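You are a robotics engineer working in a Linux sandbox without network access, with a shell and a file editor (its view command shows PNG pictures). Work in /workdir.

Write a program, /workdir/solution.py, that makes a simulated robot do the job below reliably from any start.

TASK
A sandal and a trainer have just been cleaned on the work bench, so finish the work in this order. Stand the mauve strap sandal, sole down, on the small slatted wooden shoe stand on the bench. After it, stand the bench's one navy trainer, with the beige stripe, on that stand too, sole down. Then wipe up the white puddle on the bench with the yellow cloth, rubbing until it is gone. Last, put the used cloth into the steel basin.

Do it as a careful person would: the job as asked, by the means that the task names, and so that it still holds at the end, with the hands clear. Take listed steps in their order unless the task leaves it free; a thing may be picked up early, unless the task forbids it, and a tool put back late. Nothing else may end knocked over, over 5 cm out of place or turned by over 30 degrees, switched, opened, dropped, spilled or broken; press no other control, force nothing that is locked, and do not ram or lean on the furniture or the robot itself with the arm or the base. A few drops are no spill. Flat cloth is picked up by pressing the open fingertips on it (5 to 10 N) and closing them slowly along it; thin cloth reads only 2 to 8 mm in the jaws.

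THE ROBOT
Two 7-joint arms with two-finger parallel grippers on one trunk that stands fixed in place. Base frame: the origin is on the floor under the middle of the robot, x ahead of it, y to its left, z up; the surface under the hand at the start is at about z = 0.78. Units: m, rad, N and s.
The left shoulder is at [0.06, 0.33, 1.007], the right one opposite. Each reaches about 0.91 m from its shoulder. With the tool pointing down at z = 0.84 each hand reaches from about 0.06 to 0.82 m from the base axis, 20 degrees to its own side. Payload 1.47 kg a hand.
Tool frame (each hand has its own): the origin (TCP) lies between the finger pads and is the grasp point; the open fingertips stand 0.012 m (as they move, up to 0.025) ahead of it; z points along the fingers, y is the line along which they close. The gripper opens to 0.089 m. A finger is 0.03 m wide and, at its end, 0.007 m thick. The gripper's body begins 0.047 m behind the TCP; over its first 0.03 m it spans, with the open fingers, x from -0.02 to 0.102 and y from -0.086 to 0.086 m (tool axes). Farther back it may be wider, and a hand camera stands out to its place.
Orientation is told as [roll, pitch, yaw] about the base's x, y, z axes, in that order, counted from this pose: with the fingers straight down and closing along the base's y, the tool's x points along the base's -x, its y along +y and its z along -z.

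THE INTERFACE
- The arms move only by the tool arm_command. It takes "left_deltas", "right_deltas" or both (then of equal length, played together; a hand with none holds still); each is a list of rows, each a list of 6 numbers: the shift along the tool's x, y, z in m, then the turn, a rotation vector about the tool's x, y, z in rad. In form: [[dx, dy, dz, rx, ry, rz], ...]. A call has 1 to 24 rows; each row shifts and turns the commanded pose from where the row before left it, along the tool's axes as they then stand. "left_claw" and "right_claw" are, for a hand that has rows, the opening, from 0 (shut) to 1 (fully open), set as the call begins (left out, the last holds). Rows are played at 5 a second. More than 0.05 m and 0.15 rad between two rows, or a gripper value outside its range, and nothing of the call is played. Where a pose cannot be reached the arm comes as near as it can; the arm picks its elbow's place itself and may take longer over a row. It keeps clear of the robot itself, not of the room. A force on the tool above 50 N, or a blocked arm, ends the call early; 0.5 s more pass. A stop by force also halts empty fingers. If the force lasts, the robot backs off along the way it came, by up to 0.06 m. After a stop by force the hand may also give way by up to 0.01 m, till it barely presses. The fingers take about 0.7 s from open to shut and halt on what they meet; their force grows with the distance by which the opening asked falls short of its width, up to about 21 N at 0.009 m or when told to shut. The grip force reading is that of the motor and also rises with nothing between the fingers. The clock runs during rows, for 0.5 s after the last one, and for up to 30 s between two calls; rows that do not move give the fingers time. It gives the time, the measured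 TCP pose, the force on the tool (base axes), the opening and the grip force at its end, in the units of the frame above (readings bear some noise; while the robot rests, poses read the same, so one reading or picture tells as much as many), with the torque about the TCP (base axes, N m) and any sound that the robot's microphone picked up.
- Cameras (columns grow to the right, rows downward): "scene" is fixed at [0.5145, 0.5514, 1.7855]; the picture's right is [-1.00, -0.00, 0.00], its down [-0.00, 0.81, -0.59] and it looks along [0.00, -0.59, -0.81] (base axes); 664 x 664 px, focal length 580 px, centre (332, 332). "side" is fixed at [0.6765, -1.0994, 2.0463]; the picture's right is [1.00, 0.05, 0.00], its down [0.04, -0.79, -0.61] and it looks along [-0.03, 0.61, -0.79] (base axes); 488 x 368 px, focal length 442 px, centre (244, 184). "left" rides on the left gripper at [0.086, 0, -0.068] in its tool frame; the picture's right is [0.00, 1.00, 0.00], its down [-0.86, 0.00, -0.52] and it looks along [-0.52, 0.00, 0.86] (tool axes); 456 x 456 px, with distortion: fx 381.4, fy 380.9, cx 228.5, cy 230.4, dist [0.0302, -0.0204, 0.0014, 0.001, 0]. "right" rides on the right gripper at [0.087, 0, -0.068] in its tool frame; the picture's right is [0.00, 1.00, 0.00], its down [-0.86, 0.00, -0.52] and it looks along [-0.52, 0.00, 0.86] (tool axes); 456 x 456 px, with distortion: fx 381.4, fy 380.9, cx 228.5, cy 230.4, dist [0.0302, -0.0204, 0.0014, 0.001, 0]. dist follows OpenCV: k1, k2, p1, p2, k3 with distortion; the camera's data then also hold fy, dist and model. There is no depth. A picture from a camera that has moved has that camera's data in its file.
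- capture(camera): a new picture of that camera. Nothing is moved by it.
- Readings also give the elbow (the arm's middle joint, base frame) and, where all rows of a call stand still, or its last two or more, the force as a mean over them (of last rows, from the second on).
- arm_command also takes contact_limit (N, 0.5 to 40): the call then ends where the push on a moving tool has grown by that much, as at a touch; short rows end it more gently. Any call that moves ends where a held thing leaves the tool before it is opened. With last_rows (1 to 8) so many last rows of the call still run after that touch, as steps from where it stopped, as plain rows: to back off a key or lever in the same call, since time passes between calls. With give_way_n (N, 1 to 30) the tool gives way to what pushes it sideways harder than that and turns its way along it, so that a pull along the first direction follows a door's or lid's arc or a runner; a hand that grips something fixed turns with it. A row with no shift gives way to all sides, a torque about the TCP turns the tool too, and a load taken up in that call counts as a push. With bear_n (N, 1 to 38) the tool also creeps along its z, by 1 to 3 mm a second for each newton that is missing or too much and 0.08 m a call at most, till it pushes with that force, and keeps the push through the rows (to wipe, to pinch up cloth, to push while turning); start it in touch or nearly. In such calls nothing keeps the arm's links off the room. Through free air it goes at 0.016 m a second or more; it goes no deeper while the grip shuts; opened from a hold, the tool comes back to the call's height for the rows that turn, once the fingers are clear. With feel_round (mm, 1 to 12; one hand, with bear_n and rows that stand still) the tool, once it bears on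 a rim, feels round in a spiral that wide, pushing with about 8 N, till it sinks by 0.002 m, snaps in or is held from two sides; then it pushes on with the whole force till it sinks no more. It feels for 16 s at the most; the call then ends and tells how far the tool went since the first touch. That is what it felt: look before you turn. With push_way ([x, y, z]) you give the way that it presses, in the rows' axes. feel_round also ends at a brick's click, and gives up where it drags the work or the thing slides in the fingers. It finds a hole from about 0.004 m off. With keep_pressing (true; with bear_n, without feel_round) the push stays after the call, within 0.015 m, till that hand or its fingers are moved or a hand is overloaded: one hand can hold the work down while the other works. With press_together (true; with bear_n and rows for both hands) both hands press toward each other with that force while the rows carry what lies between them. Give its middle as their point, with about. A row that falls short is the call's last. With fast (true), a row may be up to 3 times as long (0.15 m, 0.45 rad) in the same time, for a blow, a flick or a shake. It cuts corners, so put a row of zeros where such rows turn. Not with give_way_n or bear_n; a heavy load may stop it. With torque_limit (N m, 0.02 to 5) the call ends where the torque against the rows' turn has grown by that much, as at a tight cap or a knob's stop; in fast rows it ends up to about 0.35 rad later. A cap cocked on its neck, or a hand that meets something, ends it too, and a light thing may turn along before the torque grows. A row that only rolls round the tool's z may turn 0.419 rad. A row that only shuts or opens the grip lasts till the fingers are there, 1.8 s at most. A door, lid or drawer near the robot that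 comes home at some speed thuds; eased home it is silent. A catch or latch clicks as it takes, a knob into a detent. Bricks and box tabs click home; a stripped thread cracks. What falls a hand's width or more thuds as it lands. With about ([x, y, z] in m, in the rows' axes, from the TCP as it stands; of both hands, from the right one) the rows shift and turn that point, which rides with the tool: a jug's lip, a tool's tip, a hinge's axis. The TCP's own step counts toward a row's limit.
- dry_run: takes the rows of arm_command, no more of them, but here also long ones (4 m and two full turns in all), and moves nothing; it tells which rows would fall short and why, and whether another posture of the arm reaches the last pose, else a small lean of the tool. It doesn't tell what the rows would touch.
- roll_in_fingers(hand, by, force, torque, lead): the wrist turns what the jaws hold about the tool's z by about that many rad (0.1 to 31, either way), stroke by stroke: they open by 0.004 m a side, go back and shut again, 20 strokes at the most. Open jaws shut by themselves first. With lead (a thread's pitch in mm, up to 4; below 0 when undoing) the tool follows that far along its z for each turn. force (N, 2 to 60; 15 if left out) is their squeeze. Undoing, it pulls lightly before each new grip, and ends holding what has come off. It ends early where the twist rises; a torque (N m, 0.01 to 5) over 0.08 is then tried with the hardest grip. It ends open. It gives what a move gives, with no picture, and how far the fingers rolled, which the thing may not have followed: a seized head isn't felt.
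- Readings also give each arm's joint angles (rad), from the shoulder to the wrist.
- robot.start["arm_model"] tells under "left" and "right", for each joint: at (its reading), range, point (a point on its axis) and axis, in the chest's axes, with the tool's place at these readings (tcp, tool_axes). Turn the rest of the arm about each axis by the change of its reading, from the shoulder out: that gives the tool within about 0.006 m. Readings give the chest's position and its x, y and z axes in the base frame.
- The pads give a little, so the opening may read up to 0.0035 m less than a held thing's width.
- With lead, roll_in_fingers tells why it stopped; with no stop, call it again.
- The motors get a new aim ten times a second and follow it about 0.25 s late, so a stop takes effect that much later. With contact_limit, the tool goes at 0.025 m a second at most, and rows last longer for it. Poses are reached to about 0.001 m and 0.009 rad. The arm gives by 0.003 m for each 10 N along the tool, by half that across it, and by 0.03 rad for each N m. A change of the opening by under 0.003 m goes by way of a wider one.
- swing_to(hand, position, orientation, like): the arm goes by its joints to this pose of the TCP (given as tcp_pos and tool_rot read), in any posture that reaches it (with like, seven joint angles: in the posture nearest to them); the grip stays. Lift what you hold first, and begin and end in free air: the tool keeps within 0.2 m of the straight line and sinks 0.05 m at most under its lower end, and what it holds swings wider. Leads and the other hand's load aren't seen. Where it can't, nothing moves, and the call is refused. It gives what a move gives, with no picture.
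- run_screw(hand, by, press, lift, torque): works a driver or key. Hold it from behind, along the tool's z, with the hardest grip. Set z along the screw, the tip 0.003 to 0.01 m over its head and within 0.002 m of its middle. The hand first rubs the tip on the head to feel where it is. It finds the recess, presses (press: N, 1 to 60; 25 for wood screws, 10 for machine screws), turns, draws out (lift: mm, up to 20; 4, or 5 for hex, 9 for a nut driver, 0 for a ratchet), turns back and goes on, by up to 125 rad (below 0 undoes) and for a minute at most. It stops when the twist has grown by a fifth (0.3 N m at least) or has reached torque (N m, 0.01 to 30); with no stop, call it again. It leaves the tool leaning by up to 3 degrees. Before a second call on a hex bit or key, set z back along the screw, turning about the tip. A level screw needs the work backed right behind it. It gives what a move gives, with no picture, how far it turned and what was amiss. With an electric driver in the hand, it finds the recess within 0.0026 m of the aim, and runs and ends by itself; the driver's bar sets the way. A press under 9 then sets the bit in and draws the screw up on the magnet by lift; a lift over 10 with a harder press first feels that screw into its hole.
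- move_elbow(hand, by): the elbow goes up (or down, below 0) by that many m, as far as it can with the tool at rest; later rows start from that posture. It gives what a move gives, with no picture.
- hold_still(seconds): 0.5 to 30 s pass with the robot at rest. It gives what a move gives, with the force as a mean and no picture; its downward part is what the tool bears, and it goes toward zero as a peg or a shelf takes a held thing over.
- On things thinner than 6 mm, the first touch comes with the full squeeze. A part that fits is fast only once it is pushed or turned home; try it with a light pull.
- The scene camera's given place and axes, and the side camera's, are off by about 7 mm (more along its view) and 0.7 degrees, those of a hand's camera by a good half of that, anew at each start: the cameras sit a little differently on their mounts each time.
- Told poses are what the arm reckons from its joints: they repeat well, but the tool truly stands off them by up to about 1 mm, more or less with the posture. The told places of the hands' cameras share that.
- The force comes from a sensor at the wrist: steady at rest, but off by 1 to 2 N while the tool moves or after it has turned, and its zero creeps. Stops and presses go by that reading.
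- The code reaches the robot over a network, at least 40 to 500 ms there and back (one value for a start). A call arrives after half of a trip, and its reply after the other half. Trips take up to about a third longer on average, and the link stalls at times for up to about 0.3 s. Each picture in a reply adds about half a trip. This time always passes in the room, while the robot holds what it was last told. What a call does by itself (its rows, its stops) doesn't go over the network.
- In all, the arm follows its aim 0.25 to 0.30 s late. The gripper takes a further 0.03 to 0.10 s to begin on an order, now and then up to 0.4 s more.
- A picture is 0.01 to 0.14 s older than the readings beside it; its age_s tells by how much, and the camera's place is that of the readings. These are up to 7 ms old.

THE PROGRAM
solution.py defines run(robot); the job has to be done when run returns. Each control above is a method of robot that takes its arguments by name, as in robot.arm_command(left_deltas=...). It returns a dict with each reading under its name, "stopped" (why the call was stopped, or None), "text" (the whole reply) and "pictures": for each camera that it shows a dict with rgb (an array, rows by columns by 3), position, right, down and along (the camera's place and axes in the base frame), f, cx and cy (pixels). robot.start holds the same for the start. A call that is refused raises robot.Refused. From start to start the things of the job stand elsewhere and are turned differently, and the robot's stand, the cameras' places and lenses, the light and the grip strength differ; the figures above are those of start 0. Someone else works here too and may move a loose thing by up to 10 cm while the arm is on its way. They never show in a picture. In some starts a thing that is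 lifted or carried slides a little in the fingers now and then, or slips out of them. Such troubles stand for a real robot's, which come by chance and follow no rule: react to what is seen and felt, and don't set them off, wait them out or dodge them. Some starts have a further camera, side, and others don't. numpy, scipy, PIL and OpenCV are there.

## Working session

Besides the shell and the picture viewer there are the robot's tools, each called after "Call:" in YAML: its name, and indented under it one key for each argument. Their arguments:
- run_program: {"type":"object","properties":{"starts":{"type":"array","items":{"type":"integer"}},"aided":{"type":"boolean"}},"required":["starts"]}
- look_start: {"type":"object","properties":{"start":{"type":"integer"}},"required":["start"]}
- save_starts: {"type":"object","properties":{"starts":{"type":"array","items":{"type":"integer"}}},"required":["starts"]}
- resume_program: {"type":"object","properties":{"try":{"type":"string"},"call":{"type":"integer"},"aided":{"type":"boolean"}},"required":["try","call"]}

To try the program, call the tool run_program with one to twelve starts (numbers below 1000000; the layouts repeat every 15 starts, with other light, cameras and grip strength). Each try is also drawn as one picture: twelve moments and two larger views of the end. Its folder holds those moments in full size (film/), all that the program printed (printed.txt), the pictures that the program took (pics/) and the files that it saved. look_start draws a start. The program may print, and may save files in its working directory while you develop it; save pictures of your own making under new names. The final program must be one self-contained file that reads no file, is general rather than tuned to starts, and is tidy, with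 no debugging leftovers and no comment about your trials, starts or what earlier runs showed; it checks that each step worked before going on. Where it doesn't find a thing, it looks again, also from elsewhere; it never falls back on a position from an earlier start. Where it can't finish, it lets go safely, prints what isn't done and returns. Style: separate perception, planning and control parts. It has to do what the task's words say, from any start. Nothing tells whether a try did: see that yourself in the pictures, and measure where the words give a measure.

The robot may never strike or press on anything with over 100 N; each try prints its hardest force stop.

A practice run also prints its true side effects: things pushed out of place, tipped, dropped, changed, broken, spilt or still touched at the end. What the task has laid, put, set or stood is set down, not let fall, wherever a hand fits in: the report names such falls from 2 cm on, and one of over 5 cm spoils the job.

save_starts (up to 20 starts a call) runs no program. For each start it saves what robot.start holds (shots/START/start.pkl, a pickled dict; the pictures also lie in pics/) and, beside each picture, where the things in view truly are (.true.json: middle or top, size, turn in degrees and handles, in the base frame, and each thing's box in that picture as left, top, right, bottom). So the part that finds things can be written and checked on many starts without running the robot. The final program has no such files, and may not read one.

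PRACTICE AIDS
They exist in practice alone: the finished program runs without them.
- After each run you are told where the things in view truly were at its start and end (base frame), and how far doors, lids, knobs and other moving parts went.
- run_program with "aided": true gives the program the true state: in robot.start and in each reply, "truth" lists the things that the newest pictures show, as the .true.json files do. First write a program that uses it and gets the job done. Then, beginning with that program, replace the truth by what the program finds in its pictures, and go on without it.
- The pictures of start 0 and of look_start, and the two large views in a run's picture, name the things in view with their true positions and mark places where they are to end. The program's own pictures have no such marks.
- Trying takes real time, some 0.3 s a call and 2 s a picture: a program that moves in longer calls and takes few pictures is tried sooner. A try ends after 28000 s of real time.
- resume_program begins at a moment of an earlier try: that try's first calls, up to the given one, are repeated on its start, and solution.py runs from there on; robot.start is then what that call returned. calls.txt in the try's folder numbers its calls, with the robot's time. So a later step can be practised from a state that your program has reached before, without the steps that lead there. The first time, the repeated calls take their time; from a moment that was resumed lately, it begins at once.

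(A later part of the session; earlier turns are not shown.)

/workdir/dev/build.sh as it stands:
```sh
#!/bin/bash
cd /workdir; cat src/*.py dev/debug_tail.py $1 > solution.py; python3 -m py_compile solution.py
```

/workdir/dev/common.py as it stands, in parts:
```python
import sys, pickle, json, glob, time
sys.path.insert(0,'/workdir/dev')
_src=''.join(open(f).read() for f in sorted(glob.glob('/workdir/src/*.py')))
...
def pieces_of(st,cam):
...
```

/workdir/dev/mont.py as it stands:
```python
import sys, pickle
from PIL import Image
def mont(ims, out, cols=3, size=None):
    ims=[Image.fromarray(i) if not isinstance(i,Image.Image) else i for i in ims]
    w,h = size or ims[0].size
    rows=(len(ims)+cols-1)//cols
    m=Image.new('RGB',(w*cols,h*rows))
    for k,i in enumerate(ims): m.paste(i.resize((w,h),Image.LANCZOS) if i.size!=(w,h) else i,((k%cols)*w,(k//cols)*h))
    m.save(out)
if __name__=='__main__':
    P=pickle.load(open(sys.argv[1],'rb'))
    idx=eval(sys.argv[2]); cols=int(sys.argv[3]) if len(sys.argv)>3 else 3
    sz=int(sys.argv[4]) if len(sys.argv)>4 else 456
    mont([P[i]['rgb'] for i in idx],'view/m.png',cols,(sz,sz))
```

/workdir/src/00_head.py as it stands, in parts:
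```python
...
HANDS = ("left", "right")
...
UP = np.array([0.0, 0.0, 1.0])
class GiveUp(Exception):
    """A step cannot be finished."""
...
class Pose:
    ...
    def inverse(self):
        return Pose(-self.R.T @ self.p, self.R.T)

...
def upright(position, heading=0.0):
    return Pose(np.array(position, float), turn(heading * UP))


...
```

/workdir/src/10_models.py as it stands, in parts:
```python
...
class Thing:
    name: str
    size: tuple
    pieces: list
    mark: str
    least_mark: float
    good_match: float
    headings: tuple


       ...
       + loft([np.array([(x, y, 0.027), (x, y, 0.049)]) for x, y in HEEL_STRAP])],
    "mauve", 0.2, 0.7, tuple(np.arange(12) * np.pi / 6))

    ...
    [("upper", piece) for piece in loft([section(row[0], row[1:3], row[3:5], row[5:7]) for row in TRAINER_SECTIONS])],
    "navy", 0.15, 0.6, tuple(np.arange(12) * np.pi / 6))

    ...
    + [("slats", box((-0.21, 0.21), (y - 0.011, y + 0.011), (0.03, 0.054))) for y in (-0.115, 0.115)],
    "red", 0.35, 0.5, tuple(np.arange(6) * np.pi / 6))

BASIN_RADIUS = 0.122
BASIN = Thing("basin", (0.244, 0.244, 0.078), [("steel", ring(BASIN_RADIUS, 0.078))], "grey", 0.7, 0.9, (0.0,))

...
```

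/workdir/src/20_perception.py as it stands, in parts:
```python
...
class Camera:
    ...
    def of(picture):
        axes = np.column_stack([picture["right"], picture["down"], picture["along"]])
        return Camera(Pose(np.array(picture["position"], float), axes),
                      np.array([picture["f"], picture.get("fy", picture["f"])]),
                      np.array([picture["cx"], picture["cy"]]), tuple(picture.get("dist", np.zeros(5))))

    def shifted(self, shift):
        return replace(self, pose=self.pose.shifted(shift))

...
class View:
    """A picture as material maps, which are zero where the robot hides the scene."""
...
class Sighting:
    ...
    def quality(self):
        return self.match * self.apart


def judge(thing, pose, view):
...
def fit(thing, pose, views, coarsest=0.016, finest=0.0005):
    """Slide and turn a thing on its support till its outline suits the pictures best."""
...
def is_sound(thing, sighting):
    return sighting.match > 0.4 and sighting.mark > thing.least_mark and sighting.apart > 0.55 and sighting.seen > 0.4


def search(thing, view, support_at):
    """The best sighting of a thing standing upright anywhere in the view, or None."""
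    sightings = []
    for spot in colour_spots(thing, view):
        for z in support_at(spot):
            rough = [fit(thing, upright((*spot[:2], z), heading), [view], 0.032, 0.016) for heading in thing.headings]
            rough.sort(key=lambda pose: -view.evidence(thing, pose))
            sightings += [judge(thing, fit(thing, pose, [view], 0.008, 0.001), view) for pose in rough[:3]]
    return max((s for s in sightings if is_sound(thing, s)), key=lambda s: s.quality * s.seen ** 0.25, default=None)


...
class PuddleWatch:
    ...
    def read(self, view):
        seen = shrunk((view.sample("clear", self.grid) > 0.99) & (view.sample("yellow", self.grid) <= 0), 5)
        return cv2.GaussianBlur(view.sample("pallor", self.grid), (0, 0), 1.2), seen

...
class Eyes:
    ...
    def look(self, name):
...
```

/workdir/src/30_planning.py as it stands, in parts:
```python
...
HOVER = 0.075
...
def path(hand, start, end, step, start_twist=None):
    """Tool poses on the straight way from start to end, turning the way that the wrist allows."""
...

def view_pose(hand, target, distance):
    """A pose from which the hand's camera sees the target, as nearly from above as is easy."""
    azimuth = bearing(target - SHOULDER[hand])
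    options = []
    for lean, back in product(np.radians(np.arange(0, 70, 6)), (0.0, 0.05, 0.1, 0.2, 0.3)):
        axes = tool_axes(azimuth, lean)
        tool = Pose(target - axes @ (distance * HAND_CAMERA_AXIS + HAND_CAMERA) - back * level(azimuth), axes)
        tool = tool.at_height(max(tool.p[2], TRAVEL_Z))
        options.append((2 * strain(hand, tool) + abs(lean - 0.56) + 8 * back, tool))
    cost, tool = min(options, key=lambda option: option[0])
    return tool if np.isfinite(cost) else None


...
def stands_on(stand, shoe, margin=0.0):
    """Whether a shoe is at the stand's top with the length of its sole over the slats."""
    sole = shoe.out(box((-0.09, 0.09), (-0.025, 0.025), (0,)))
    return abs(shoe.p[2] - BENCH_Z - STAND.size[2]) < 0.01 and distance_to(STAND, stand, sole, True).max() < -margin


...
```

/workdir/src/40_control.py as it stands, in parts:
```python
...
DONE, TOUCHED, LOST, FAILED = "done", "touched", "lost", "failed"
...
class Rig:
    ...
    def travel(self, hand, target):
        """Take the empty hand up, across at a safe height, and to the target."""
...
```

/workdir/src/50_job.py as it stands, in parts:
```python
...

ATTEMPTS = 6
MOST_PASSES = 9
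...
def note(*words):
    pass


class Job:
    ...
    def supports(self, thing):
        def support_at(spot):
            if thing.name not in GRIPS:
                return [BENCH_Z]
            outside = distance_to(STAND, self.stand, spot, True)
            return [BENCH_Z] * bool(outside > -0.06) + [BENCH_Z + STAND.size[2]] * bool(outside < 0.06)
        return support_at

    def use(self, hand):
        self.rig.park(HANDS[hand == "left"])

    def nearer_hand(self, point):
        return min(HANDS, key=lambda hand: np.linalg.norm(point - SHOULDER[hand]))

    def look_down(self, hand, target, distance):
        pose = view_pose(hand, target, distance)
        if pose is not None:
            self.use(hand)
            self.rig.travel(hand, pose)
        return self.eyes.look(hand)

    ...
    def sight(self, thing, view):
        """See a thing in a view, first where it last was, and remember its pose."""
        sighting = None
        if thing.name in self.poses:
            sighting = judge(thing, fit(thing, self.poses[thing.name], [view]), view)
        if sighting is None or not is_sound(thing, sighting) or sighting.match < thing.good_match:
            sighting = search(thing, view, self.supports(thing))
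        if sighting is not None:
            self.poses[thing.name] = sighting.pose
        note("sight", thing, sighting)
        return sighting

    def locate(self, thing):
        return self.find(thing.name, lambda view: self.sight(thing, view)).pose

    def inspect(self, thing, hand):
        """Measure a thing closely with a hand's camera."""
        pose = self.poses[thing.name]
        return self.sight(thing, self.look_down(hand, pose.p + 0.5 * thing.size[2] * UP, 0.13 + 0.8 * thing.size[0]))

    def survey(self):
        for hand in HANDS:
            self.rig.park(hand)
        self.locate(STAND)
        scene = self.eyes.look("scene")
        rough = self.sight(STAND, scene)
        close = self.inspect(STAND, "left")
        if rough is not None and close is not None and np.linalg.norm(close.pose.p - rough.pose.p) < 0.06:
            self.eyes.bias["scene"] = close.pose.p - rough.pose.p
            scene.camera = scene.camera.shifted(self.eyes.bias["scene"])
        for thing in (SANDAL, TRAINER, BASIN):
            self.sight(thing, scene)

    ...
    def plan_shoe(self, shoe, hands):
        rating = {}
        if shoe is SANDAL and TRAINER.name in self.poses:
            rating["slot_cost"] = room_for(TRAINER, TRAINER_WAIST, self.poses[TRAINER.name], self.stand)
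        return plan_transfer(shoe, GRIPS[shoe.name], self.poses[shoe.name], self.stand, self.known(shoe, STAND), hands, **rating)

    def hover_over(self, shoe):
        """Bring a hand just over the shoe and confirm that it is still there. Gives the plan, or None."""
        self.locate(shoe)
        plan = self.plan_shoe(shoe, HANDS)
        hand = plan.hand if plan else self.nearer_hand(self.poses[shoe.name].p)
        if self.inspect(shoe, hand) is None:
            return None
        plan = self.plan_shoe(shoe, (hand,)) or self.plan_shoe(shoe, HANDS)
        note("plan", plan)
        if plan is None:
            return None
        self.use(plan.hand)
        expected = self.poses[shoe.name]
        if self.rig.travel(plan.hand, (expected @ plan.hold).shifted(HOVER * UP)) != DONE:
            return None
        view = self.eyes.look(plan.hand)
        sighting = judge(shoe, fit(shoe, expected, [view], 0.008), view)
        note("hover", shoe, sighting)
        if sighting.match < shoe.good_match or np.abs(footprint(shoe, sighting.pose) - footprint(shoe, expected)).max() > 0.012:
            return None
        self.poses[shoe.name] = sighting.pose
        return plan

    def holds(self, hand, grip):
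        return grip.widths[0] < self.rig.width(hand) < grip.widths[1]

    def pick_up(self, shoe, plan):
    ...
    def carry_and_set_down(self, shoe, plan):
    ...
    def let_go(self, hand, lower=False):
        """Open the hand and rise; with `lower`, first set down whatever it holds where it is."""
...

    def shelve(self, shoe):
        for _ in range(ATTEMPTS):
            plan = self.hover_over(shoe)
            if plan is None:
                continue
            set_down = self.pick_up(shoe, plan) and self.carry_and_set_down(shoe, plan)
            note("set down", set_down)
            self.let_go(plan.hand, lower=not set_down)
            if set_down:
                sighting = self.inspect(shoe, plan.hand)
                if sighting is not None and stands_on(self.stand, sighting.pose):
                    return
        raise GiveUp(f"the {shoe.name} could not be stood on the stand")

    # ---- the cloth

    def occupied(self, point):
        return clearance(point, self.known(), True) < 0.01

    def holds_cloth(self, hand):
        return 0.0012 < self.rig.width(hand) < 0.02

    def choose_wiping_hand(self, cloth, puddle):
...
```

```bash
cd /workdir && for s in 5 7; do echo == $s; sed -n '9,60p' runs/006_start$s/log.txt | cut -c1-190 | grep -v "pic .* scene" | head -42; done; echo == 6; grep -v "^   " runs/006_start6/log.txt | cut -c1-150
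```

```text
== 5
      20 arm_ l  p[0.7136, 0.0251, 1.1537] w0.0889 F[-0.3, 1.5, 1.7] q[0.166, 0.311, 0.318, 1.518, -0.19, 0.494, 0.119]  
   pic 2 left
[20] sight shoe stand [ 0.856 -0.028  0.78 ] 90deg m0.47 k0.63 a1.00 s0.97 ERR [ 3. -1.  0.] -180 tilt 0
[20] sight sandal [0.77  0.274 0.78 ] -172deg m0.62 k0.46 a0.93 s1.00 ERR [ 1. 17.  0.] -1 tilt 0
[20] sight trainer [0.606 0.148 0.78 ] 0deg m0.59 k0.53 a0.98 s1.00 ERR [  6. -12.   0.] 0 tilt 0
[20] sight basin [ 0.719 -0.414  0.78 ] 0deg m1.00 k1.00 a0.89 s1.00 ERR [7. 5. 0.] 91 tilt 0
[20] sight sandal [0.772 0.273 0.78 ] -171deg m0.62 k0.46 a0.92 s1.00 ERR [-1. 18.  0.] -0 tilt 0
      26 arm_ l  p[0.7387, 0.2771, 1.0489] w0.0889 F[-1.3, 1.3, 2.4] q[-0.07, 0.33, 0.173, 1.588, -0.084, 0.707, 0.047]  
   pic 4 left
[26] sight sandal [0.769 0.289 0.78 ] -171deg m0.93 k0.40 a0.86 s1.00 ERR [-0.  2.  0.] 0 tilt 0
[26] plan left hold hd 180 lean 30.0>48.0 slot [0.15  0.    0.066] 90 cost 9.02
      28 arm_ l  p[0.7909, 0.2913, 1.0101] w0.0889 F[-0.9, 1.4, 2.4] q[0.042, 0.55, 0.051, 1.36, -0.218, 0.738, 0.361]  
      30 arm_ l  p[0.7912, 0.2915, 0.9241] w0.0889 F[-1.1, 1.2, 2.3] q[0.056, 0.623, 0.021, 1.491, -0.253, 0.534, 0.412]  
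   pic 5 left
[30] hover sandal [0.768 0.29  0.78 ] -171deg m0.93 k0.46 a0.83 s0.79 ERR [0. 1. 0.] -0 tilt 0
      32 arm_ l  p[0.7903, 0.2921, 0.904] w0.0889 F[-1.4, 1.4, 2.5] q[0.054, 0.646, 0.017, 1.515, -0.258, 0.485, 0.412]  
      35 arm_ l {'contact_limit': 5} p[0.7901, 0.2925, 0.8487] w0.0889 F[-0.2, 0.1, 0.0] q[0.07, 0.73, -0.012, 1.543, -0.278, 0.374, 0.445]  
      37 arm_ l {'left_claw': 0.0} p[0.79, 0.2925, 0.8486] w0.0033 F[-0.6, 0.4, -0.1] q[0.068, 0.73, -0.01, 1.543, -0.278, 0.374, 0.442]  
      39 arm_ l  p[0.7904, 0.2921, 0.8872] w0.0033 F[0.0, -0.2, -1.6] q[0.038, 0.67, 0.033, 1.524, -0.291, 0.454, 0.438]  
      42 arm_ l  p[0.8769, 0.1209, 1.018] w0.0033 F[0.1, 0.1, -2.5] q[0.291, 0.909, -0.023, 0.911, -0.389, 0.545, 0.545]  
[42] recheck shoe stand [ 0.856 -0.029  0.78 ] 90deg m0.66 k0.79 a0.97 s1.00 ERR [ 4. -1.  0.] -180 tilt 0 False
      48 arm_ l {'contact_limit': 5} p[0.8776, 0.121, 0.9116] w0.0033 F[0.5, 0.0, 1.1] q[0.323, 1.012, -0.112, 1.03, -0.435, 0.328, 0.667]  
[48] set down True
      49 arm_ l {'left_claw': 1.0} p[0.8774, 0.1208, 0.9104] w0.0889 F[0.1, -0.2, 0.1] q[0.325, 1.012, -0.112, 1.03, -0.435, 0.328, 0.668]  
      51 arm_ l  p[0.8773, 0.1205, 1.0104] w0.0889 F[0.0, -0.1, 0.3] q[0.3, 0.915, -0.04, 0.925, -0.38, 0.522, 0.548]  
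      53 arm_ l  p[0.7791, 0.1426, 1.1037] w0.0889 F[0.3, 0.0, 0.7] q[0.063, 0.445, 0.248, 1.398, -0.185, 0.583, 0.106]  
   pic 7 left
[53] sight sandal [0.937 0.134 0.846] -167deg m0.60 k0.28 a0.61 s1.00 ERR [-73.   0.   0.] 0 tilt 0
[53] sight sandal [0.866 0.102 0.846] -167deg m0.68 k0.45 a0.93 s1.00 ERR [ 2. 16.  0.] 0 tilt 0
      57 arm_ l  p[0.7904, 0.1247, 1.1029] w0.0889 F[0.2, -0.7, 0.5] q[0.094, 0.51, 0.246, 1.302, -0.201, 0.616, 0.112]  
   pic 9 left
[57] sight sandal [0.861 0.116 0.846] -168deg m0.88 k0.40 a0.56 s1.00 ERR [4. 2. 0.] -1 tilt 0
[57] plan None
[57] sight sandal [0.866 0.102 0.846] -167deg m0.68 k0.44 a0.93 s1.00 ERR [ 2. 16.  0.] 0 tilt 0
      61 arm_ l  p[0.7907, 0.1239, 1.1028] w0.0889 F[0.4, -0.2, 0.4] q[0.096, 0.511, 0.246, 1.299, -0.202, 0.616, 0.113]  
   pic 11 left
[61] sight sandal [0.861 0.116 0.846] -168deg m0.87 k0.40 a0.55 s1.00 ERR [4. 1. 0.] -1 tilt 0
[61] plan None
[61] sight sandal [0.866 0.102 0.846] -167deg m0.68 k0.44 a0.93 s1.00 ERR [ 2. 16.  0.] 0 tilt 0
      64 arm_ l  p[0.7902, 0.1249, 1.1025] w0.0889 F[0.2, -0.6, 0.1] q[0.094, 0.51, 0.246, 1.302, -0.201, 0.614, 0.112]  
   pic 13 left
[64] sight sandal [0.863 0.115 0.846] -167deg m0.88 k0.40 a0.55 s1.00 ERR [2. 3. 0.] 0 tilt 0
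== 7
[14] sight shoe stand [ 0.71  -0.172  0.78 ] 90deg m0.43 k0.59 a1.00 s0.98 ERR [-3.  3.  0.] -180 tilt 0
[14] sight sandal [0.616 0.197 0.78 ] -10deg m0.77 k0.52 a0.86 s1.00 ERR [-2. 12.  0.] -1 tilt 0
[14] sight trainer [0.442 0.02  0.78 ] -2deg m0.67 k0.57 a0.97 s1.00 ERR [-8. 10.  0.] -2 tilt 0
[14] sight basin [ 0.835 -0.605  0.78 ] 0deg m1.00 k1.00 a0.78 s1.00 ERR [12. -3.  0.] 41 tilt 0
[14] sight sandal [0.616 0.197 0.78 ] -10deg m0.78 k0.53 a0.87 s1.00 ERR [-2. 13.  0.] -1 tilt 0
      20 arm_ l  p[0.582, 0.2048, 1.0486] w0.0889 F[-0.2, -0.9, 0.1] q[-0.668, -0.243, 0.852, 2.171, 0.333, 0.627, -0.241]  
   pic 4 left
[20] sight sandal [0.618 0.188 0.78 ] -9deg m0.93 k0.40 a0.82 s1.00 ERR [1. 4. 0.] 0 tilt 0
[20] plan left hold hd 0 lean -10.0>-20.0 slot [0.15  0.    0.066] -90 cost 2.60
      23 arm_ l  p[0.5957, 0.1924, 1.0106] w0.0889 F[-0.8, -0.5, 0.5] q[-0.698, 0.23, 1.049, 1.81, -0.267, 1.054, 0.278]  
      25 arm_ l  p[0.5954, 0.1928, 0.9233] w0.0889 F[-0.5, -0.3, 0.6] q[-0.621, 0.33, 0.953, 1.96, -0.391, 0.848, 0.363]  
   pic 5 left
[25] hover sandal [0.616 0.186 0.78 ] -9deg m0.95 k0.51 a0.84 s0.85 ERR [0. 2. 0.] 0 tilt 0
      26 arm_ l  p[0.5943, 0.191, 0.9032] w0.0889 F[-0.6, -0.3, 0.4] q[-0.593, 0.36, 0.923, 1.986, -0.429, 0.803, 0.394]  
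      29 arm_ l {'contact_limit': 5} p[0.5947, 0.1909, 0.8487] w0.0889 F[-0.2, -0.1, 0.0] q[-0.532, 0.463, 0.845, 2.025, -0.567, 0.696, 0.489]  
      35 arm_ l {'left_claw': 0.0} p[0.5947, 0.191, 0.8484] w0.0046 F[-0.1, 0.5, 0.0] q[-0.531, 0.461, 0.841, 2.025, -0.567, 0.696, 0.496]  
      37 arm_ l  p[0.5938, 0.1909, 0.8868] w0.0034 F[0.1, -0.2, -1.7] q[-0.578, 0.387, 0.904, 2.004, -0.469, 0.77, 0.429]  
      40 arm_ l  p[0.6863, -0.0205, 1.018] w0.0034 F[0.0, -0.1, -2.0] q[0.178, 0.766, 0.719, 1.031, -0.735, 1.248, 0.831]  
[40] recheck shoe stand [ 0.709 -0.173  0.78 ] 91deg m0.80 k0.89 a0.95 s1.00 ERR [-2.  2.  0.] -179 tilt 0 False
      46 arm_ l {'contact_limit': 5} p[0.686, -0.0206, 0.9113] w0.0034 F[0.3, 0.4, 0.0] q[0.117, 0.82, 0.696, 1.267, -0.824, 1.007, 0.953]  
[46] set down True
      47 arm_ l {'left_claw': 1.0} p[0.6864, -0.0209, 0.9102] w0.0889 F[0.0, 0.0, 0.0] q[0.117, 0.822, 0.695, 1.265, -0.824, 1.005, 0.953]  
      49 arm_ l  p[0.6858, -0.0209, 1.011] w0.0889 F[0.0, -0.3, 0.3] q[0.152, 0.775, 0.757, 1.059, -0.768, 1.234, 0.852]  
      51 arm_ l  p[0.6788, -0.0064, 1.1142] w0.0889 F[0.1, -0.8, -0.2] q[-0.147, 0.59, 0.977, 1.25, -0.63, 1.033, 0.305]  
      52 move l {'hand': 'left', 'by': 0.019369934866341865} p[0.679, -0.0061, 1.1146] w0.0889 F[0.0, -0.5, 0.0] q[0.028, 0.489, 0.668, 1.264, -0.396, 0.97, 0.201]  
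   pic 7 left
[52] sight sandal None
[52] sight sandal [ 0.715 -0.02   0.846] 0deg m0.70 k0.49 a0.87 s1.00 ERR [1. 7. 0.] 0 tilt 0
      60 arm_ l  p[0.177, 0.691, 1.0861] w0.0889 F[-0.4, 0.6, -0.2] q[-0.927, -0.351, -0.271, 2.037, -0.091, 1.44, 0.087]  
      65 arm_ r  p[0.6855, -0.0344, 1.1136] w0.0889 F[0.2, 0.0, -0.1] q[0.175, 0.379, 0.346, 1.351, -0.168, 0.915, 0.089]  
   pic 9 right
[65] sight sandal None
[65] sight sandal [ 0.718 -0.021  0.846] -1deg m0.63 k0.45 a0.90 s1.00 ERR [4. 6. 0.] -1 tilt 0
      71 arm_ r  p[0.6879, -0.0357, 1.1141] w0.0889 F[-0.2, 0.4, 0.2] q[0.175, 0.386, 0.344, 1.34, -0.168, 0.916, 0.086]  
   pic 11 right
[71] sight sandal None
[71] sight sandal [ 0.718 -0.021  0.846] -1deg m0.63 k0.45 a0.90 s1.00 ERR [4. 6. 0.] -1 tilt 0
      75 arm_ r  p[0.688, -0.0359, 1.1142] w0.0889 F[-0.2, 0.5, 0.5] q[0.175, 0.386, 0.344, 1.34, -0.168, 0.916, 0.086]  
   pic 13 right
[75] sight sandal None
[75] sight sandal [ 0.718 -0.021  0.846] -1deg m0.63 k0.45 a0.90 s1.00 ERR [4. 6. 0.] -1 tilt 0
      81 arm_ r  p[0.688, -0.0359, 1.1142] w0.0889 F[0.0, 0.1, 0.7] q[0.175, 0.386, 0.344, 1.34, -0.168, 0.916, 0.086]  
== 6
[17] sight shoe stand [0.613 0.22  0.78 ] 90deg m0.74 k0.85 a0.98 s1.00 ERR [5. 6. 0.] -180 tilt None
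[17] sight shoe stand [0.613 0.22  0.78 ] 90deg m0.74 k0.85 a0.98 s1.00 ERR [5. 6. 0.] -180 tilt None
[21] sight shoe stand [0.609 0.226 0.78 ] 90deg m0.42 k0.62 a1.00 s0.93 ERR [-1.  2.  0.] -180 tilt 0
[21] sight sandal [0.468 0.63  0.78 ] -62deg m0.86 k0.38 a0.90 s1.00 ERR [-3.  2.  0.] 1 tilt 0
[21] sight trainer [0.352 0.412 0.78 ] 2deg m0.71 k0.58 a0.97 s1.00 ERR [2. 2. 0.] 2 tilt 0
[21] sight basin [ 0.796 -0.163  0.78 ] 0deg m1.00 k1.00 a0.92 s1.00 ERR [-3. -7.  0.] 178 tilt 0
[21] sight sandal [0.468 0.63  0.78 ] -63deg m0.86 k0.37 a0.90 s1.00 ERR [-3.  2.  0.] 0 tilt 0
[28] sight sandal [0.469 0.629 0.78 ] -63deg m0.94 k0.41 a0.85 s1.00 ERR [-1.  2.  0.] 0 tilt 0
[28] plan left hold hd 180 lean -0.0>-0.0 slot [-0.06   0.     0.066] 90 cost 1.98
[34] hover sandal [0.468 0.625 0.78 ] -63deg m0.94 k0.38 a0.78 s0.88 ERR [2. 0. 0.] -0 tilt 0
[50] recheck shoe stand [0.609 0.226 0.78 ] 90deg m0.64 k0.73 a0.98 s0.96 ERR [-1.  2.  0.] -180 tilt 0 False
[53] set down True
[59] sight sandal [0.609 0.168 0.846] -178deg m0.92 k0.39 a0.56 s1.00 ERR [-0.  0.  0.] 1 tilt 0
[59] sight trainer [0.351 0.412 0.78 ] 2deg m0.71 k0.56 a0.97 s1.00 ERR [1. 2. 0.] 2 tilt 0
[62] sight trainer [0.352 0.41  0.78 ] 1deg m0.83 k0.69 a0.78 s1.00 ERR [2. 0. 0.] 1 tilt 0
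[62] plan left hold hd 0 lean -0.0>-0.0 slot [0.09  0.    0.066] -90 cost 0.80
[65] hover trainer [0.34  0.409 0.78 ] 1deg m0.87 k0.76 a0.73 s0.79 ERR [-10.  -1.   0.] 1 tilt 0
[65] sight trainer [0.351 0.412 0.78 ] 2deg m0.76 k0.69 a0.97 s0.72 ERR [1. 2. 0.] 2 tilt 0
[67] sight trainer [0.352 0.41  0.78 ] 1deg m0.83 k0.69 a0.78 s1.00 ERR [2. 0. 0.] 1 tilt 0
[67] plan left hold hd 0 lean -0.0>-0.0 slot [0.09  0.    0.066] -90 cost 0.80
[71] hover trainer [0.339 0.408 0.78 ] 1deg m0.88 k0.77 a0.72 s0.79 ERR [-11.  -2.   0.] 1 tilt 0
[71] sight trainer [0.35 0.41 0.78] 4deg m0.77 k0.71 a0.93 s0.70 ERR [-0.  0.  0.] 4 tilt 0
[73] sight trainer [0.352 0.41  0.78 ] 1deg m0.83 k0.69 a0.78 s1.00 ERR [2. 0. 0.] 1 tilt 0
[73] plan left hold hd 0 lean -0.0>-0.0 slot [0.09  0.    0.066] -90 cost 0.80
[77] hover trainer [0.34  0.409 0.78 ] 0deg m0.87 k0.75 a0.74 s0.79 ERR [-10.  -1.   0.] 0 tilt 0
[77] sight trainer [0.35 0.41 0.78] 4deg m0.77 k0.71 a0.93 s0.70 ERR [-0.  0.  0.] 4 tilt 0
[79] sight trainer [0.352 0.41  0.78 ] 1deg m0.83 k0.69 a0.78 s1.00 ERR [2. 0. 0.] 1 tilt 0
[79] plan left hold hd 0 lean -0.0>-0.0 slot [0.09  0.    0.066] -90 cost 0.80
[83] hover trainer [0.34  0.409 0.78 ] 1deg m0.87 k0.76 a0.74 s0.79 ERR [-10.  -1.   0.] 1 tilt 0
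[83] sight trainer [0.351 0.412 0.78 ] 2deg m0.75 k0.68 a0.97 s0.72 ERR [1. 2. 0.] 2 tilt 0
[85] sight trainer [0.353 0.41  0.78 ] 1deg m0.83 k0.69 a0.78 s1.00 ERR [ 3. -0.  0.] 1 tilt 0
[85] plan left hold hd 0 lean -0.0>-0.0 slot [0.09  0.    0.066] -90 cost 0.80
[89] hover trainer [0.34  0.409 0.78 ] 0deg m0.87 k0.76 a0.73 s0.79 ERR [-10.  -1.   0.] 0 tilt 0
[89] sight trainer [0.351 0.411 0.78 ] 2deg m0.75 k0.69 a0.97 s0.72 ERR [1. 1. 0.] 2 tilt 0
[91] sight trainer [0.352 0.41  0.78 ] 1deg m0.84 k0.70 a0.77 s1.00 ERR [ 2. -0.  0.] 1 tilt 0
[91] plan left hold hd 0 lean -0.0>-0.0 slot [0.09  0.    0.066] -90 cost 0.80
[95] hover trainer [0.341 0.409 0.78 ] 1deg m0.87 k0.76 a0.73 s0.79 ERR [-9. -1.  0.] 1 tilt 0
[106] recheck shoe stand [0.609 0.227 0.78 ] 90deg m0.46 k0.53 a0.97 s0.63 ERR [-2.  2.  0.] 180 tilt 0 False
[109] set down True
[113] sight trainer [0.62  0.318 0.846] 1deg m0.83 k0.69 a0.87 s1.00 ERR [ 2. -0.  0.] 1 tilt 0
[117] sight basin [ 0.796 -0.163  0.78 ] 0deg m1.00 k1.00 a0.93 s1.00 ERR [-3. -7.  0.] 178 tilt 0
[123] sight basin [ 0.794 -0.169  0.78 ] 0deg m0.99 k1.00 a0.99 s1.00 ERR [-1. -0.  0.] 178 tilt 0
[127] puddle right [0.384 0.246 0.78 ] 0.0065 [0.383 0.02  0.98 ]
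[129] cloth [0.376 0.074 0.78 ] 0.0219 0.0369
[146] rub 0.6932 8
[162] traces 1986
[162] rub 1.1592 12
[184] traces 2520
[184] rub 1.3746 12
[209] traces 0
[209] drop 1.2292 [ 0.786 -0.171  0.825]
[214] recheck basin [ 0.796 -0.162  0.78 ] 0deg m0.76 k0.88 a0.93 s1.00 ERR [-3. -7.  0.] 178 tilt 0 False
[230] in basin [-0.074 -0.038 -0.028]
```

```bash
cd /workdir && python3 - <<'E'
import pickle,sys,numpy as np
sys.path.insert(0,'/workdir/dev')
from common import *
ims=[]
for r,i in (('006_start5',7),('006_start7',7),('006_start8',7),('006_start6',7)):
    P=pickle.load(open(f'/workdir/runs/{r}/pics.pkl','rb')); p=P[i]
    v=View(p['rgb'],Camera.of(p),pieces_of(p['state'],p['cam']))
    show=lambda m: np.repeat(np.clip(128+127*m,0,255).astype(np.uint8)[...,None],3,2)
    ims+= [p['rgb'],show(v.maps['strap']),show(v.maps['footbed']),show(v.maps['wood']),show(v.maps['red'])]
mont(ims,'/workdir/view/m.png',5,(300,300))
E
```

```text
(no output)
```

View /workdir/view/m.png

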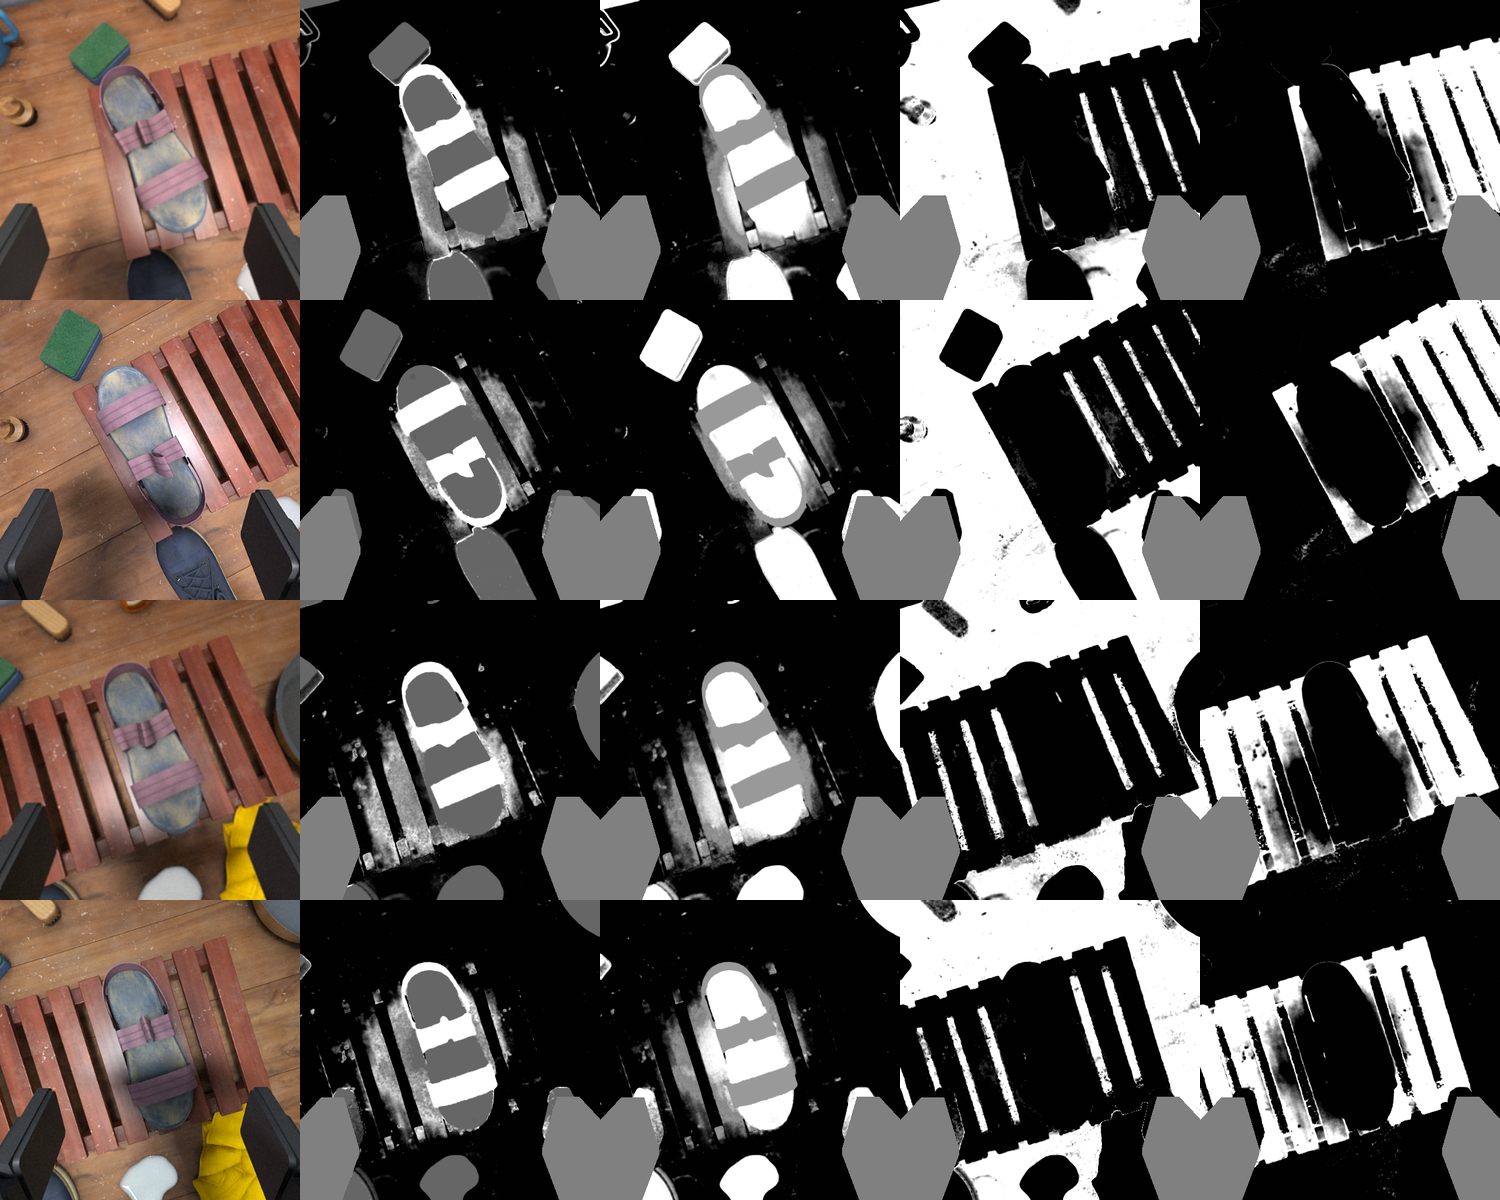

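```bash
cd /workdir && python3 - <<'E'
p='src/20_perception.py'; s=open(p).read()
s=s.replace('''    return sighting.match > 0.4 and sighting.mark > thing.least_mark and sighting.apart > 0.55 and sighting.seen > 0.4
''','''    """Whether a sighting can be believed. Gloss round a thing may blur its border, if its inside is convincing."""
    least_apart = 0.3 if sighting.match > thing.good_match + 0.1 else 0.55
    return sighting.match > 0.4 and sighting.mark > thing.least_mark and sighting.apart > least_apart and sighting.seen > 0.4
''')
s=s.replace("        return self.match * self.apart\n","        return self.match * np.sqrt(self.apart)\n")
open(p,'w').write(s)

p='src/30_planning.py'; s=open(p).read()
s=s.replace('''def view_pose(hand, target, distance):
    """A pose from which the hand's camera sees the target, as nearly from above as is easy."""''','''def view_pose(hand, target, distance, slant=0.0):
    """An easy pose from which the hand's camera sees the target, about `slant` off straight down."""''')
s=s.replace("abs(lean - 0.56) + 8 * back","abs(lean - 0.56 - slant) + 8 * back").replace("np.arange(0, 70, 6)","np.arange(0, 76, 6)")
open(p,'w').write(s)

p='src/50_job.py'; s=open(p).read()
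s=s.replace('''    def look_down(self, hand, target, distance):
        pose = view_pose(hand, target, distance)''','''    def look_down(self, hand, target, distance, slant=0.0):
        pose = view_pose(hand, target, distance, slant)''')
a=s.index('    def inspect('); b=s.index('    def survey(')
s=s[:a]+'''    def inspect(self, thing, hand):
        """Measure a thing closely with a hand's camera, from further angles if it does not show well."""
        for slant in (0.0, 0.4, -0.35):
            middle = self.poses[thing.name].p + 0.5 * thing.size[2] * UP
            sighting = self.sight(thing, self.look_down(hand, middle, 0.13 + 0.8 * thing.size[0] + 0.1 * abs(slant), slant))
            if sighting is not None and sighting.seen > 0.75 and sighting.match > thing.close_match:
                return sighting
        return None

'''+s[b:]
a=s.index('    def hover_over('); b=s.index('    def holds(')
s=s[:a]+'''    def hover_over(self, shoe, plan):
        """Bring the hand just over the shoe; tells whether the shoe is still where it was measured."""
        expected = self.poses[shoe.name]
        self.use(plan.hand)
        if self.rig.travel(plan.hand, (expected @ plan.hold).shifted(HOVER * UP)) != DONE:
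            return False
        view = self.eyes.look(plan.hand)
        sighting = judge(shoe, fit(shoe, expected, [view], 0.008), view)
        note("hover", shoe, sighting)
        offset = expected.inverse() @ sighting.pose
        if sighting.match < shoe.good_match or np.any(np.abs((*offset.p[:2], offset.heading)) > (0.022, 0.009, 0.1)):
            return False
        self.poses[shoe.name] = expected @ upright((0.0, 0.7 * offset.p[1], 0.0), 0.5 * offset.heading)
        return True

'''+s[b:]
a=s.index('    def shelve('); b=s.index('    # ---- the cloth')
s=s[:a]+'''    def shelve(self, shoe):
        set_down, hand = False, None
        for _ in range(ATTEMPTS):
            if not set_down:
                self.locate(shoe)
                plan = self.plan_shoe(shoe, HANDS)
                hand = plan.hand if plan else self.nearer_hand(self.poses[shoe.name].p)
            sighting = self.inspect(shoe, hand)
            if sighting is not None:
                plan = self.plan_shoe(shoe, (hand,)) or self.plan_shoe(shoe, HANDS)
                if stands_on(self.stand, sighting.pose) and (set_down or plan is None):
                    return
                note("plan", plan)
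            set_down = False
            if sighting is not None and plan is not None and self.hover_over(shoe, plan):
                hand = plan.hand
                set_down = self.pick_up(shoe, plan) and self.carry_and_set_down(shoe, plan)
                note("set down", set_down)
                self.let_go(hand, lower=not set_down)
        raise GiveUp(f"the {shoe.name} could not be stood on the stand")

'''+s[b:]
s=s.replace("ATTEMPTS = 6","ATTEMPTS = 8")
open(p,'w').write(s)

p='src/10_models.py'; s=open(p).read()
s=s.replace("    good_match: float\n","    good_match: float\n    close_match: float\n")
s=s.replace('"mauve", 0.2, 0.7,','"mauve", 0.2, 0.7, 0.75,').replace('"navy", 0.15, 0.6,','"navy", 0.15, 0.6, 0.65,').replace('"red", 0.35, 0.5,','"red", 0.35, 0.5, 0.25,').replace('"grey", 0.7, 0.9,','"grey", 0.7, 0.9, 0.85,')
open(p,'w').write(s)
E
grep -n "is_sound" src/*.py; grep -h "sight shoe stand" runs/00[56]*/{log,printed}.txt 2>/dev/null | cut -c1-110; grep -h "STOP" runs/006*/log.txt | grep -v "as much as\|changed by" | cut -c1-250
```

```text
src/20_perception.py:213:def is_sound(thing, sighting):
src/20_perception.py:227:    return max((s for s in sightings if is_sound(thing, s)), key=lambda s: s.quality * s.seen ** 0.25, default=None)
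src/50_job.py:75:        if sighting is None or not is_sound(thing, sighting) or sighting.match < thing.good_match:
src/50_job.py:112:            and is_sound(thing, judge(thing, now, view))
[18] sight shoe stand [0.597 0.259 0.78 ] 90deg m0.95 k0.98 a0.92 s1.00 ERR [-34. -10.   0.] -180 tilt None
[18] sight shoe stand [0.597 0.259 0.78 ] 90deg m0.95 k0.98 a0.91 s1.00 ERR [-34. -10.   0.] -180 tilt None
[24] sight shoe stand [0.608 0.227 0.78 ] 90deg m0.45 k0.63 a1.00 s1.00 ERR [-2.  1.  0.] -180 tilt 0
[18] sight shoe stand [ 0.709 -0.18   0.78 ] 90deg m0.74 k0.80 a0.98 s1.00 ERR [5. 2. 0.] -180 tilt None
[18] sight shoe stand [ 0.709 -0.18   0.78 ] 90deg m0.73 k0.80 a0.99 s1.00 ERR [5. 2. 0.] -180 tilt None
[24] sight shoe stand [ 0.71  -0.175  0.78 ] 90deg m0.41 k0.58 a1.00 s0.98 ERR [-0.  3.  0.] -180 tilt 0
[14] sight shoe stand [ 0.844 -0.035  0.78 ] 90deg m0.66 k0.79 a0.97 s1.00 ERR [ 10. -13.   0.] -180 tilt None
[14] sight shoe stand [ 0.844 -0.035  0.78 ] 90deg m0.66 k0.79 a0.97 s1.00 ERR [ 10. -13.   0.] -180 tilt None
[20] sight shoe stand [ 0.856 -0.028  0.78 ] 90deg m0.47 k0.63 a1.00 s0.97 ERR [ 3. -1.  0.] -180 tilt 0
[17] sight shoe stand [0.613 0.22  0.78 ] 90deg m0.74 k0.85 a0.98 s1.00 ERR [5. 6. 0.] -180 tilt None
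[17] sight shoe stand [0.613 0.22  0.78 ] 90deg m0.74 k0.85 a0.98 s1.00 ERR [5. 6. 0.] -180 tilt None
[21] sight shoe stand [0.609 0.226 0.78 ] 90deg m0.42 k0.62 a1.00 s0.93 ERR [-1.  2.  0.] -180 tilt 0
[8] sight shoe stand [ 0.703 -0.161  0.78 ] 90deg m0.80 k0.89 a0.96 s1.00 ERR [-14.  -4.   0.] -180 tilt None
[8] sight shoe stand [ 0.703 -0.161  0.78 ] 90deg m0.80 k0.89 a0.96 s1.00 ERR [-14.  -4.   0.] -180 tilt None
[14] sight shoe stand [ 0.71  -0.172  0.78 ] 90deg m0.43 k0.59 a1.00 s0.98 ERR [-3.  3.  0.] -180 tilt 0
[14] sight shoe stand [0.845 0.076 0.78 ] 90deg m0.59 k0.77 a0.99 s1.00 ERR [ -1. -12.   0.] -180 tilt None
[14] sight shoe stand [0.844 0.076 0.78 ] 90deg m0.59 k0.77 a0.99 s1.00 ERR [ -1. -13.   0.] -180 tilt None
[20] sight shoe stand [0.86  0.074 0.78 ] 90deg m0.44 k0.59 a1.00 s0.97 ERR [1. 3. 0.] -180 tilt 0
[17] sight shoe stand [ 0.673 -0.017  0.78 ] 90deg m0.74 k0.81 a0.98 s1.00 ERR [-8. 16.  0.] 180 tilt None
[17] sight shoe stand [ 0.673 -0.017  0.78 ] 90deg m0.74 k0.81 a0.99 s1.00 ERR [-8. 16.  0.] -180 tilt None
[22] sight shoe stand [ 0.655 -0.024  0.78 ] 90deg m0.42 k0.60 a1.00 s0.89 ERR [-1. -2.  0.] -180 tilt 0
[13] sight shoe stand [0.617 0.211 0.78 ] 90deg m0.79 k0.87 a0.98 s1.00 ERR [14. 10.  0.] -180 tilt None
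[13] sight shoe stand [0.616 0.211 0.78 ] 90deg m0.78 k0.87 a0.98 s1.00 ERR [14.  9.  0.] -180 tilt None
[20] sight shoe stand [0.606 0.228 0.78 ] 90deg m0.44 k0.64 a1.00 s0.95 ERR [-3. -1.  0.] 180 tilt 0
```

```bash
cd /workdir && python3 - <<'E'
p='src/10_models.py'; s=open(p).read()
s=s.replace("    good_match: float\n    close_match: float\n","    least_match: float\n    good_match: float\n")
s=s.replace('"mauve", 0.2, 0.7, 0.75,','"mauve", 0.2, 0.4, 0.73,').replace('"navy", 0.15, 0.6, 0.65,','"navy", 0.15, 0.4, 0.63,').replace('"red", 0.35, 0.5, 0.25,','"red", 0.3, 0.2, 0.28,').replace('"grey", 0.7, 0.9, 0.85,','"grey", 0.6, 0.4, 0.85,')
open(p,'w').write(s)
p='src/20_perception.py'; s=open(p).read()
s=s.replace('''    least_apart = 0.3 if sighting.match > thing.good_match + 0.1 else 0.55
    return sighting.match > 0.4 and sighting.mark > thing.least_mark and sighting.apart > least_apart and sighting.seen > 0.4
''','''    least_apart = 0.3 if sighting.match > 0.8 and thing.name in ("sandal", "trainer") else 0.55
    return sighting.match > thing.least_match and sighting.mark > thing.least_mark \\
        and sighting.apart > least_apart and sighting.seen > 0.4
''').replace(''' and thing.name in ("sandal", "trainer") else''',''' and thing is not BASIN else''')
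s=s.replace('''def search(thing, view, support_at):
    """The best sighting of a thing standing upright anywhere in the view, or None."""
    sightings = []
''','''def search(thing, view, support_at, last_pose=None):
    """The best sighting of a thing standing upright, or None. It is first sought where it last was."""
    sightings = [] if last_pose is None else [judge(thing, fit(thing, last_pose, [view]), view)]
    if sightings and is_sound(thing, sightings[0]) and sightings[0].match > thing.good_match:
        return sightings[0]
''')
open(p,'w').write(s)
p='src/50_job.py'; s=open(p).read()
a=s.index('        sighting = None\n        if thing.name in self.poses:'); b=s.index('        if sighting is not None:\n            self.poses[thing.name] = sighting.pose')
s=s[:a]+"        sighting = search(thing, view, self.supports(thing), self.poses.get(thing.name))\n"+s[b:]
s=s.replace('"""See a thing in a view, first where it last was, and remember its pose."""','"""See a thing in a view and remember its pose."""').replace("thing.close_match","thing.good_match")
open(p,'w').write(s)
E
dev/build.sh
```

```text
(no output)
```

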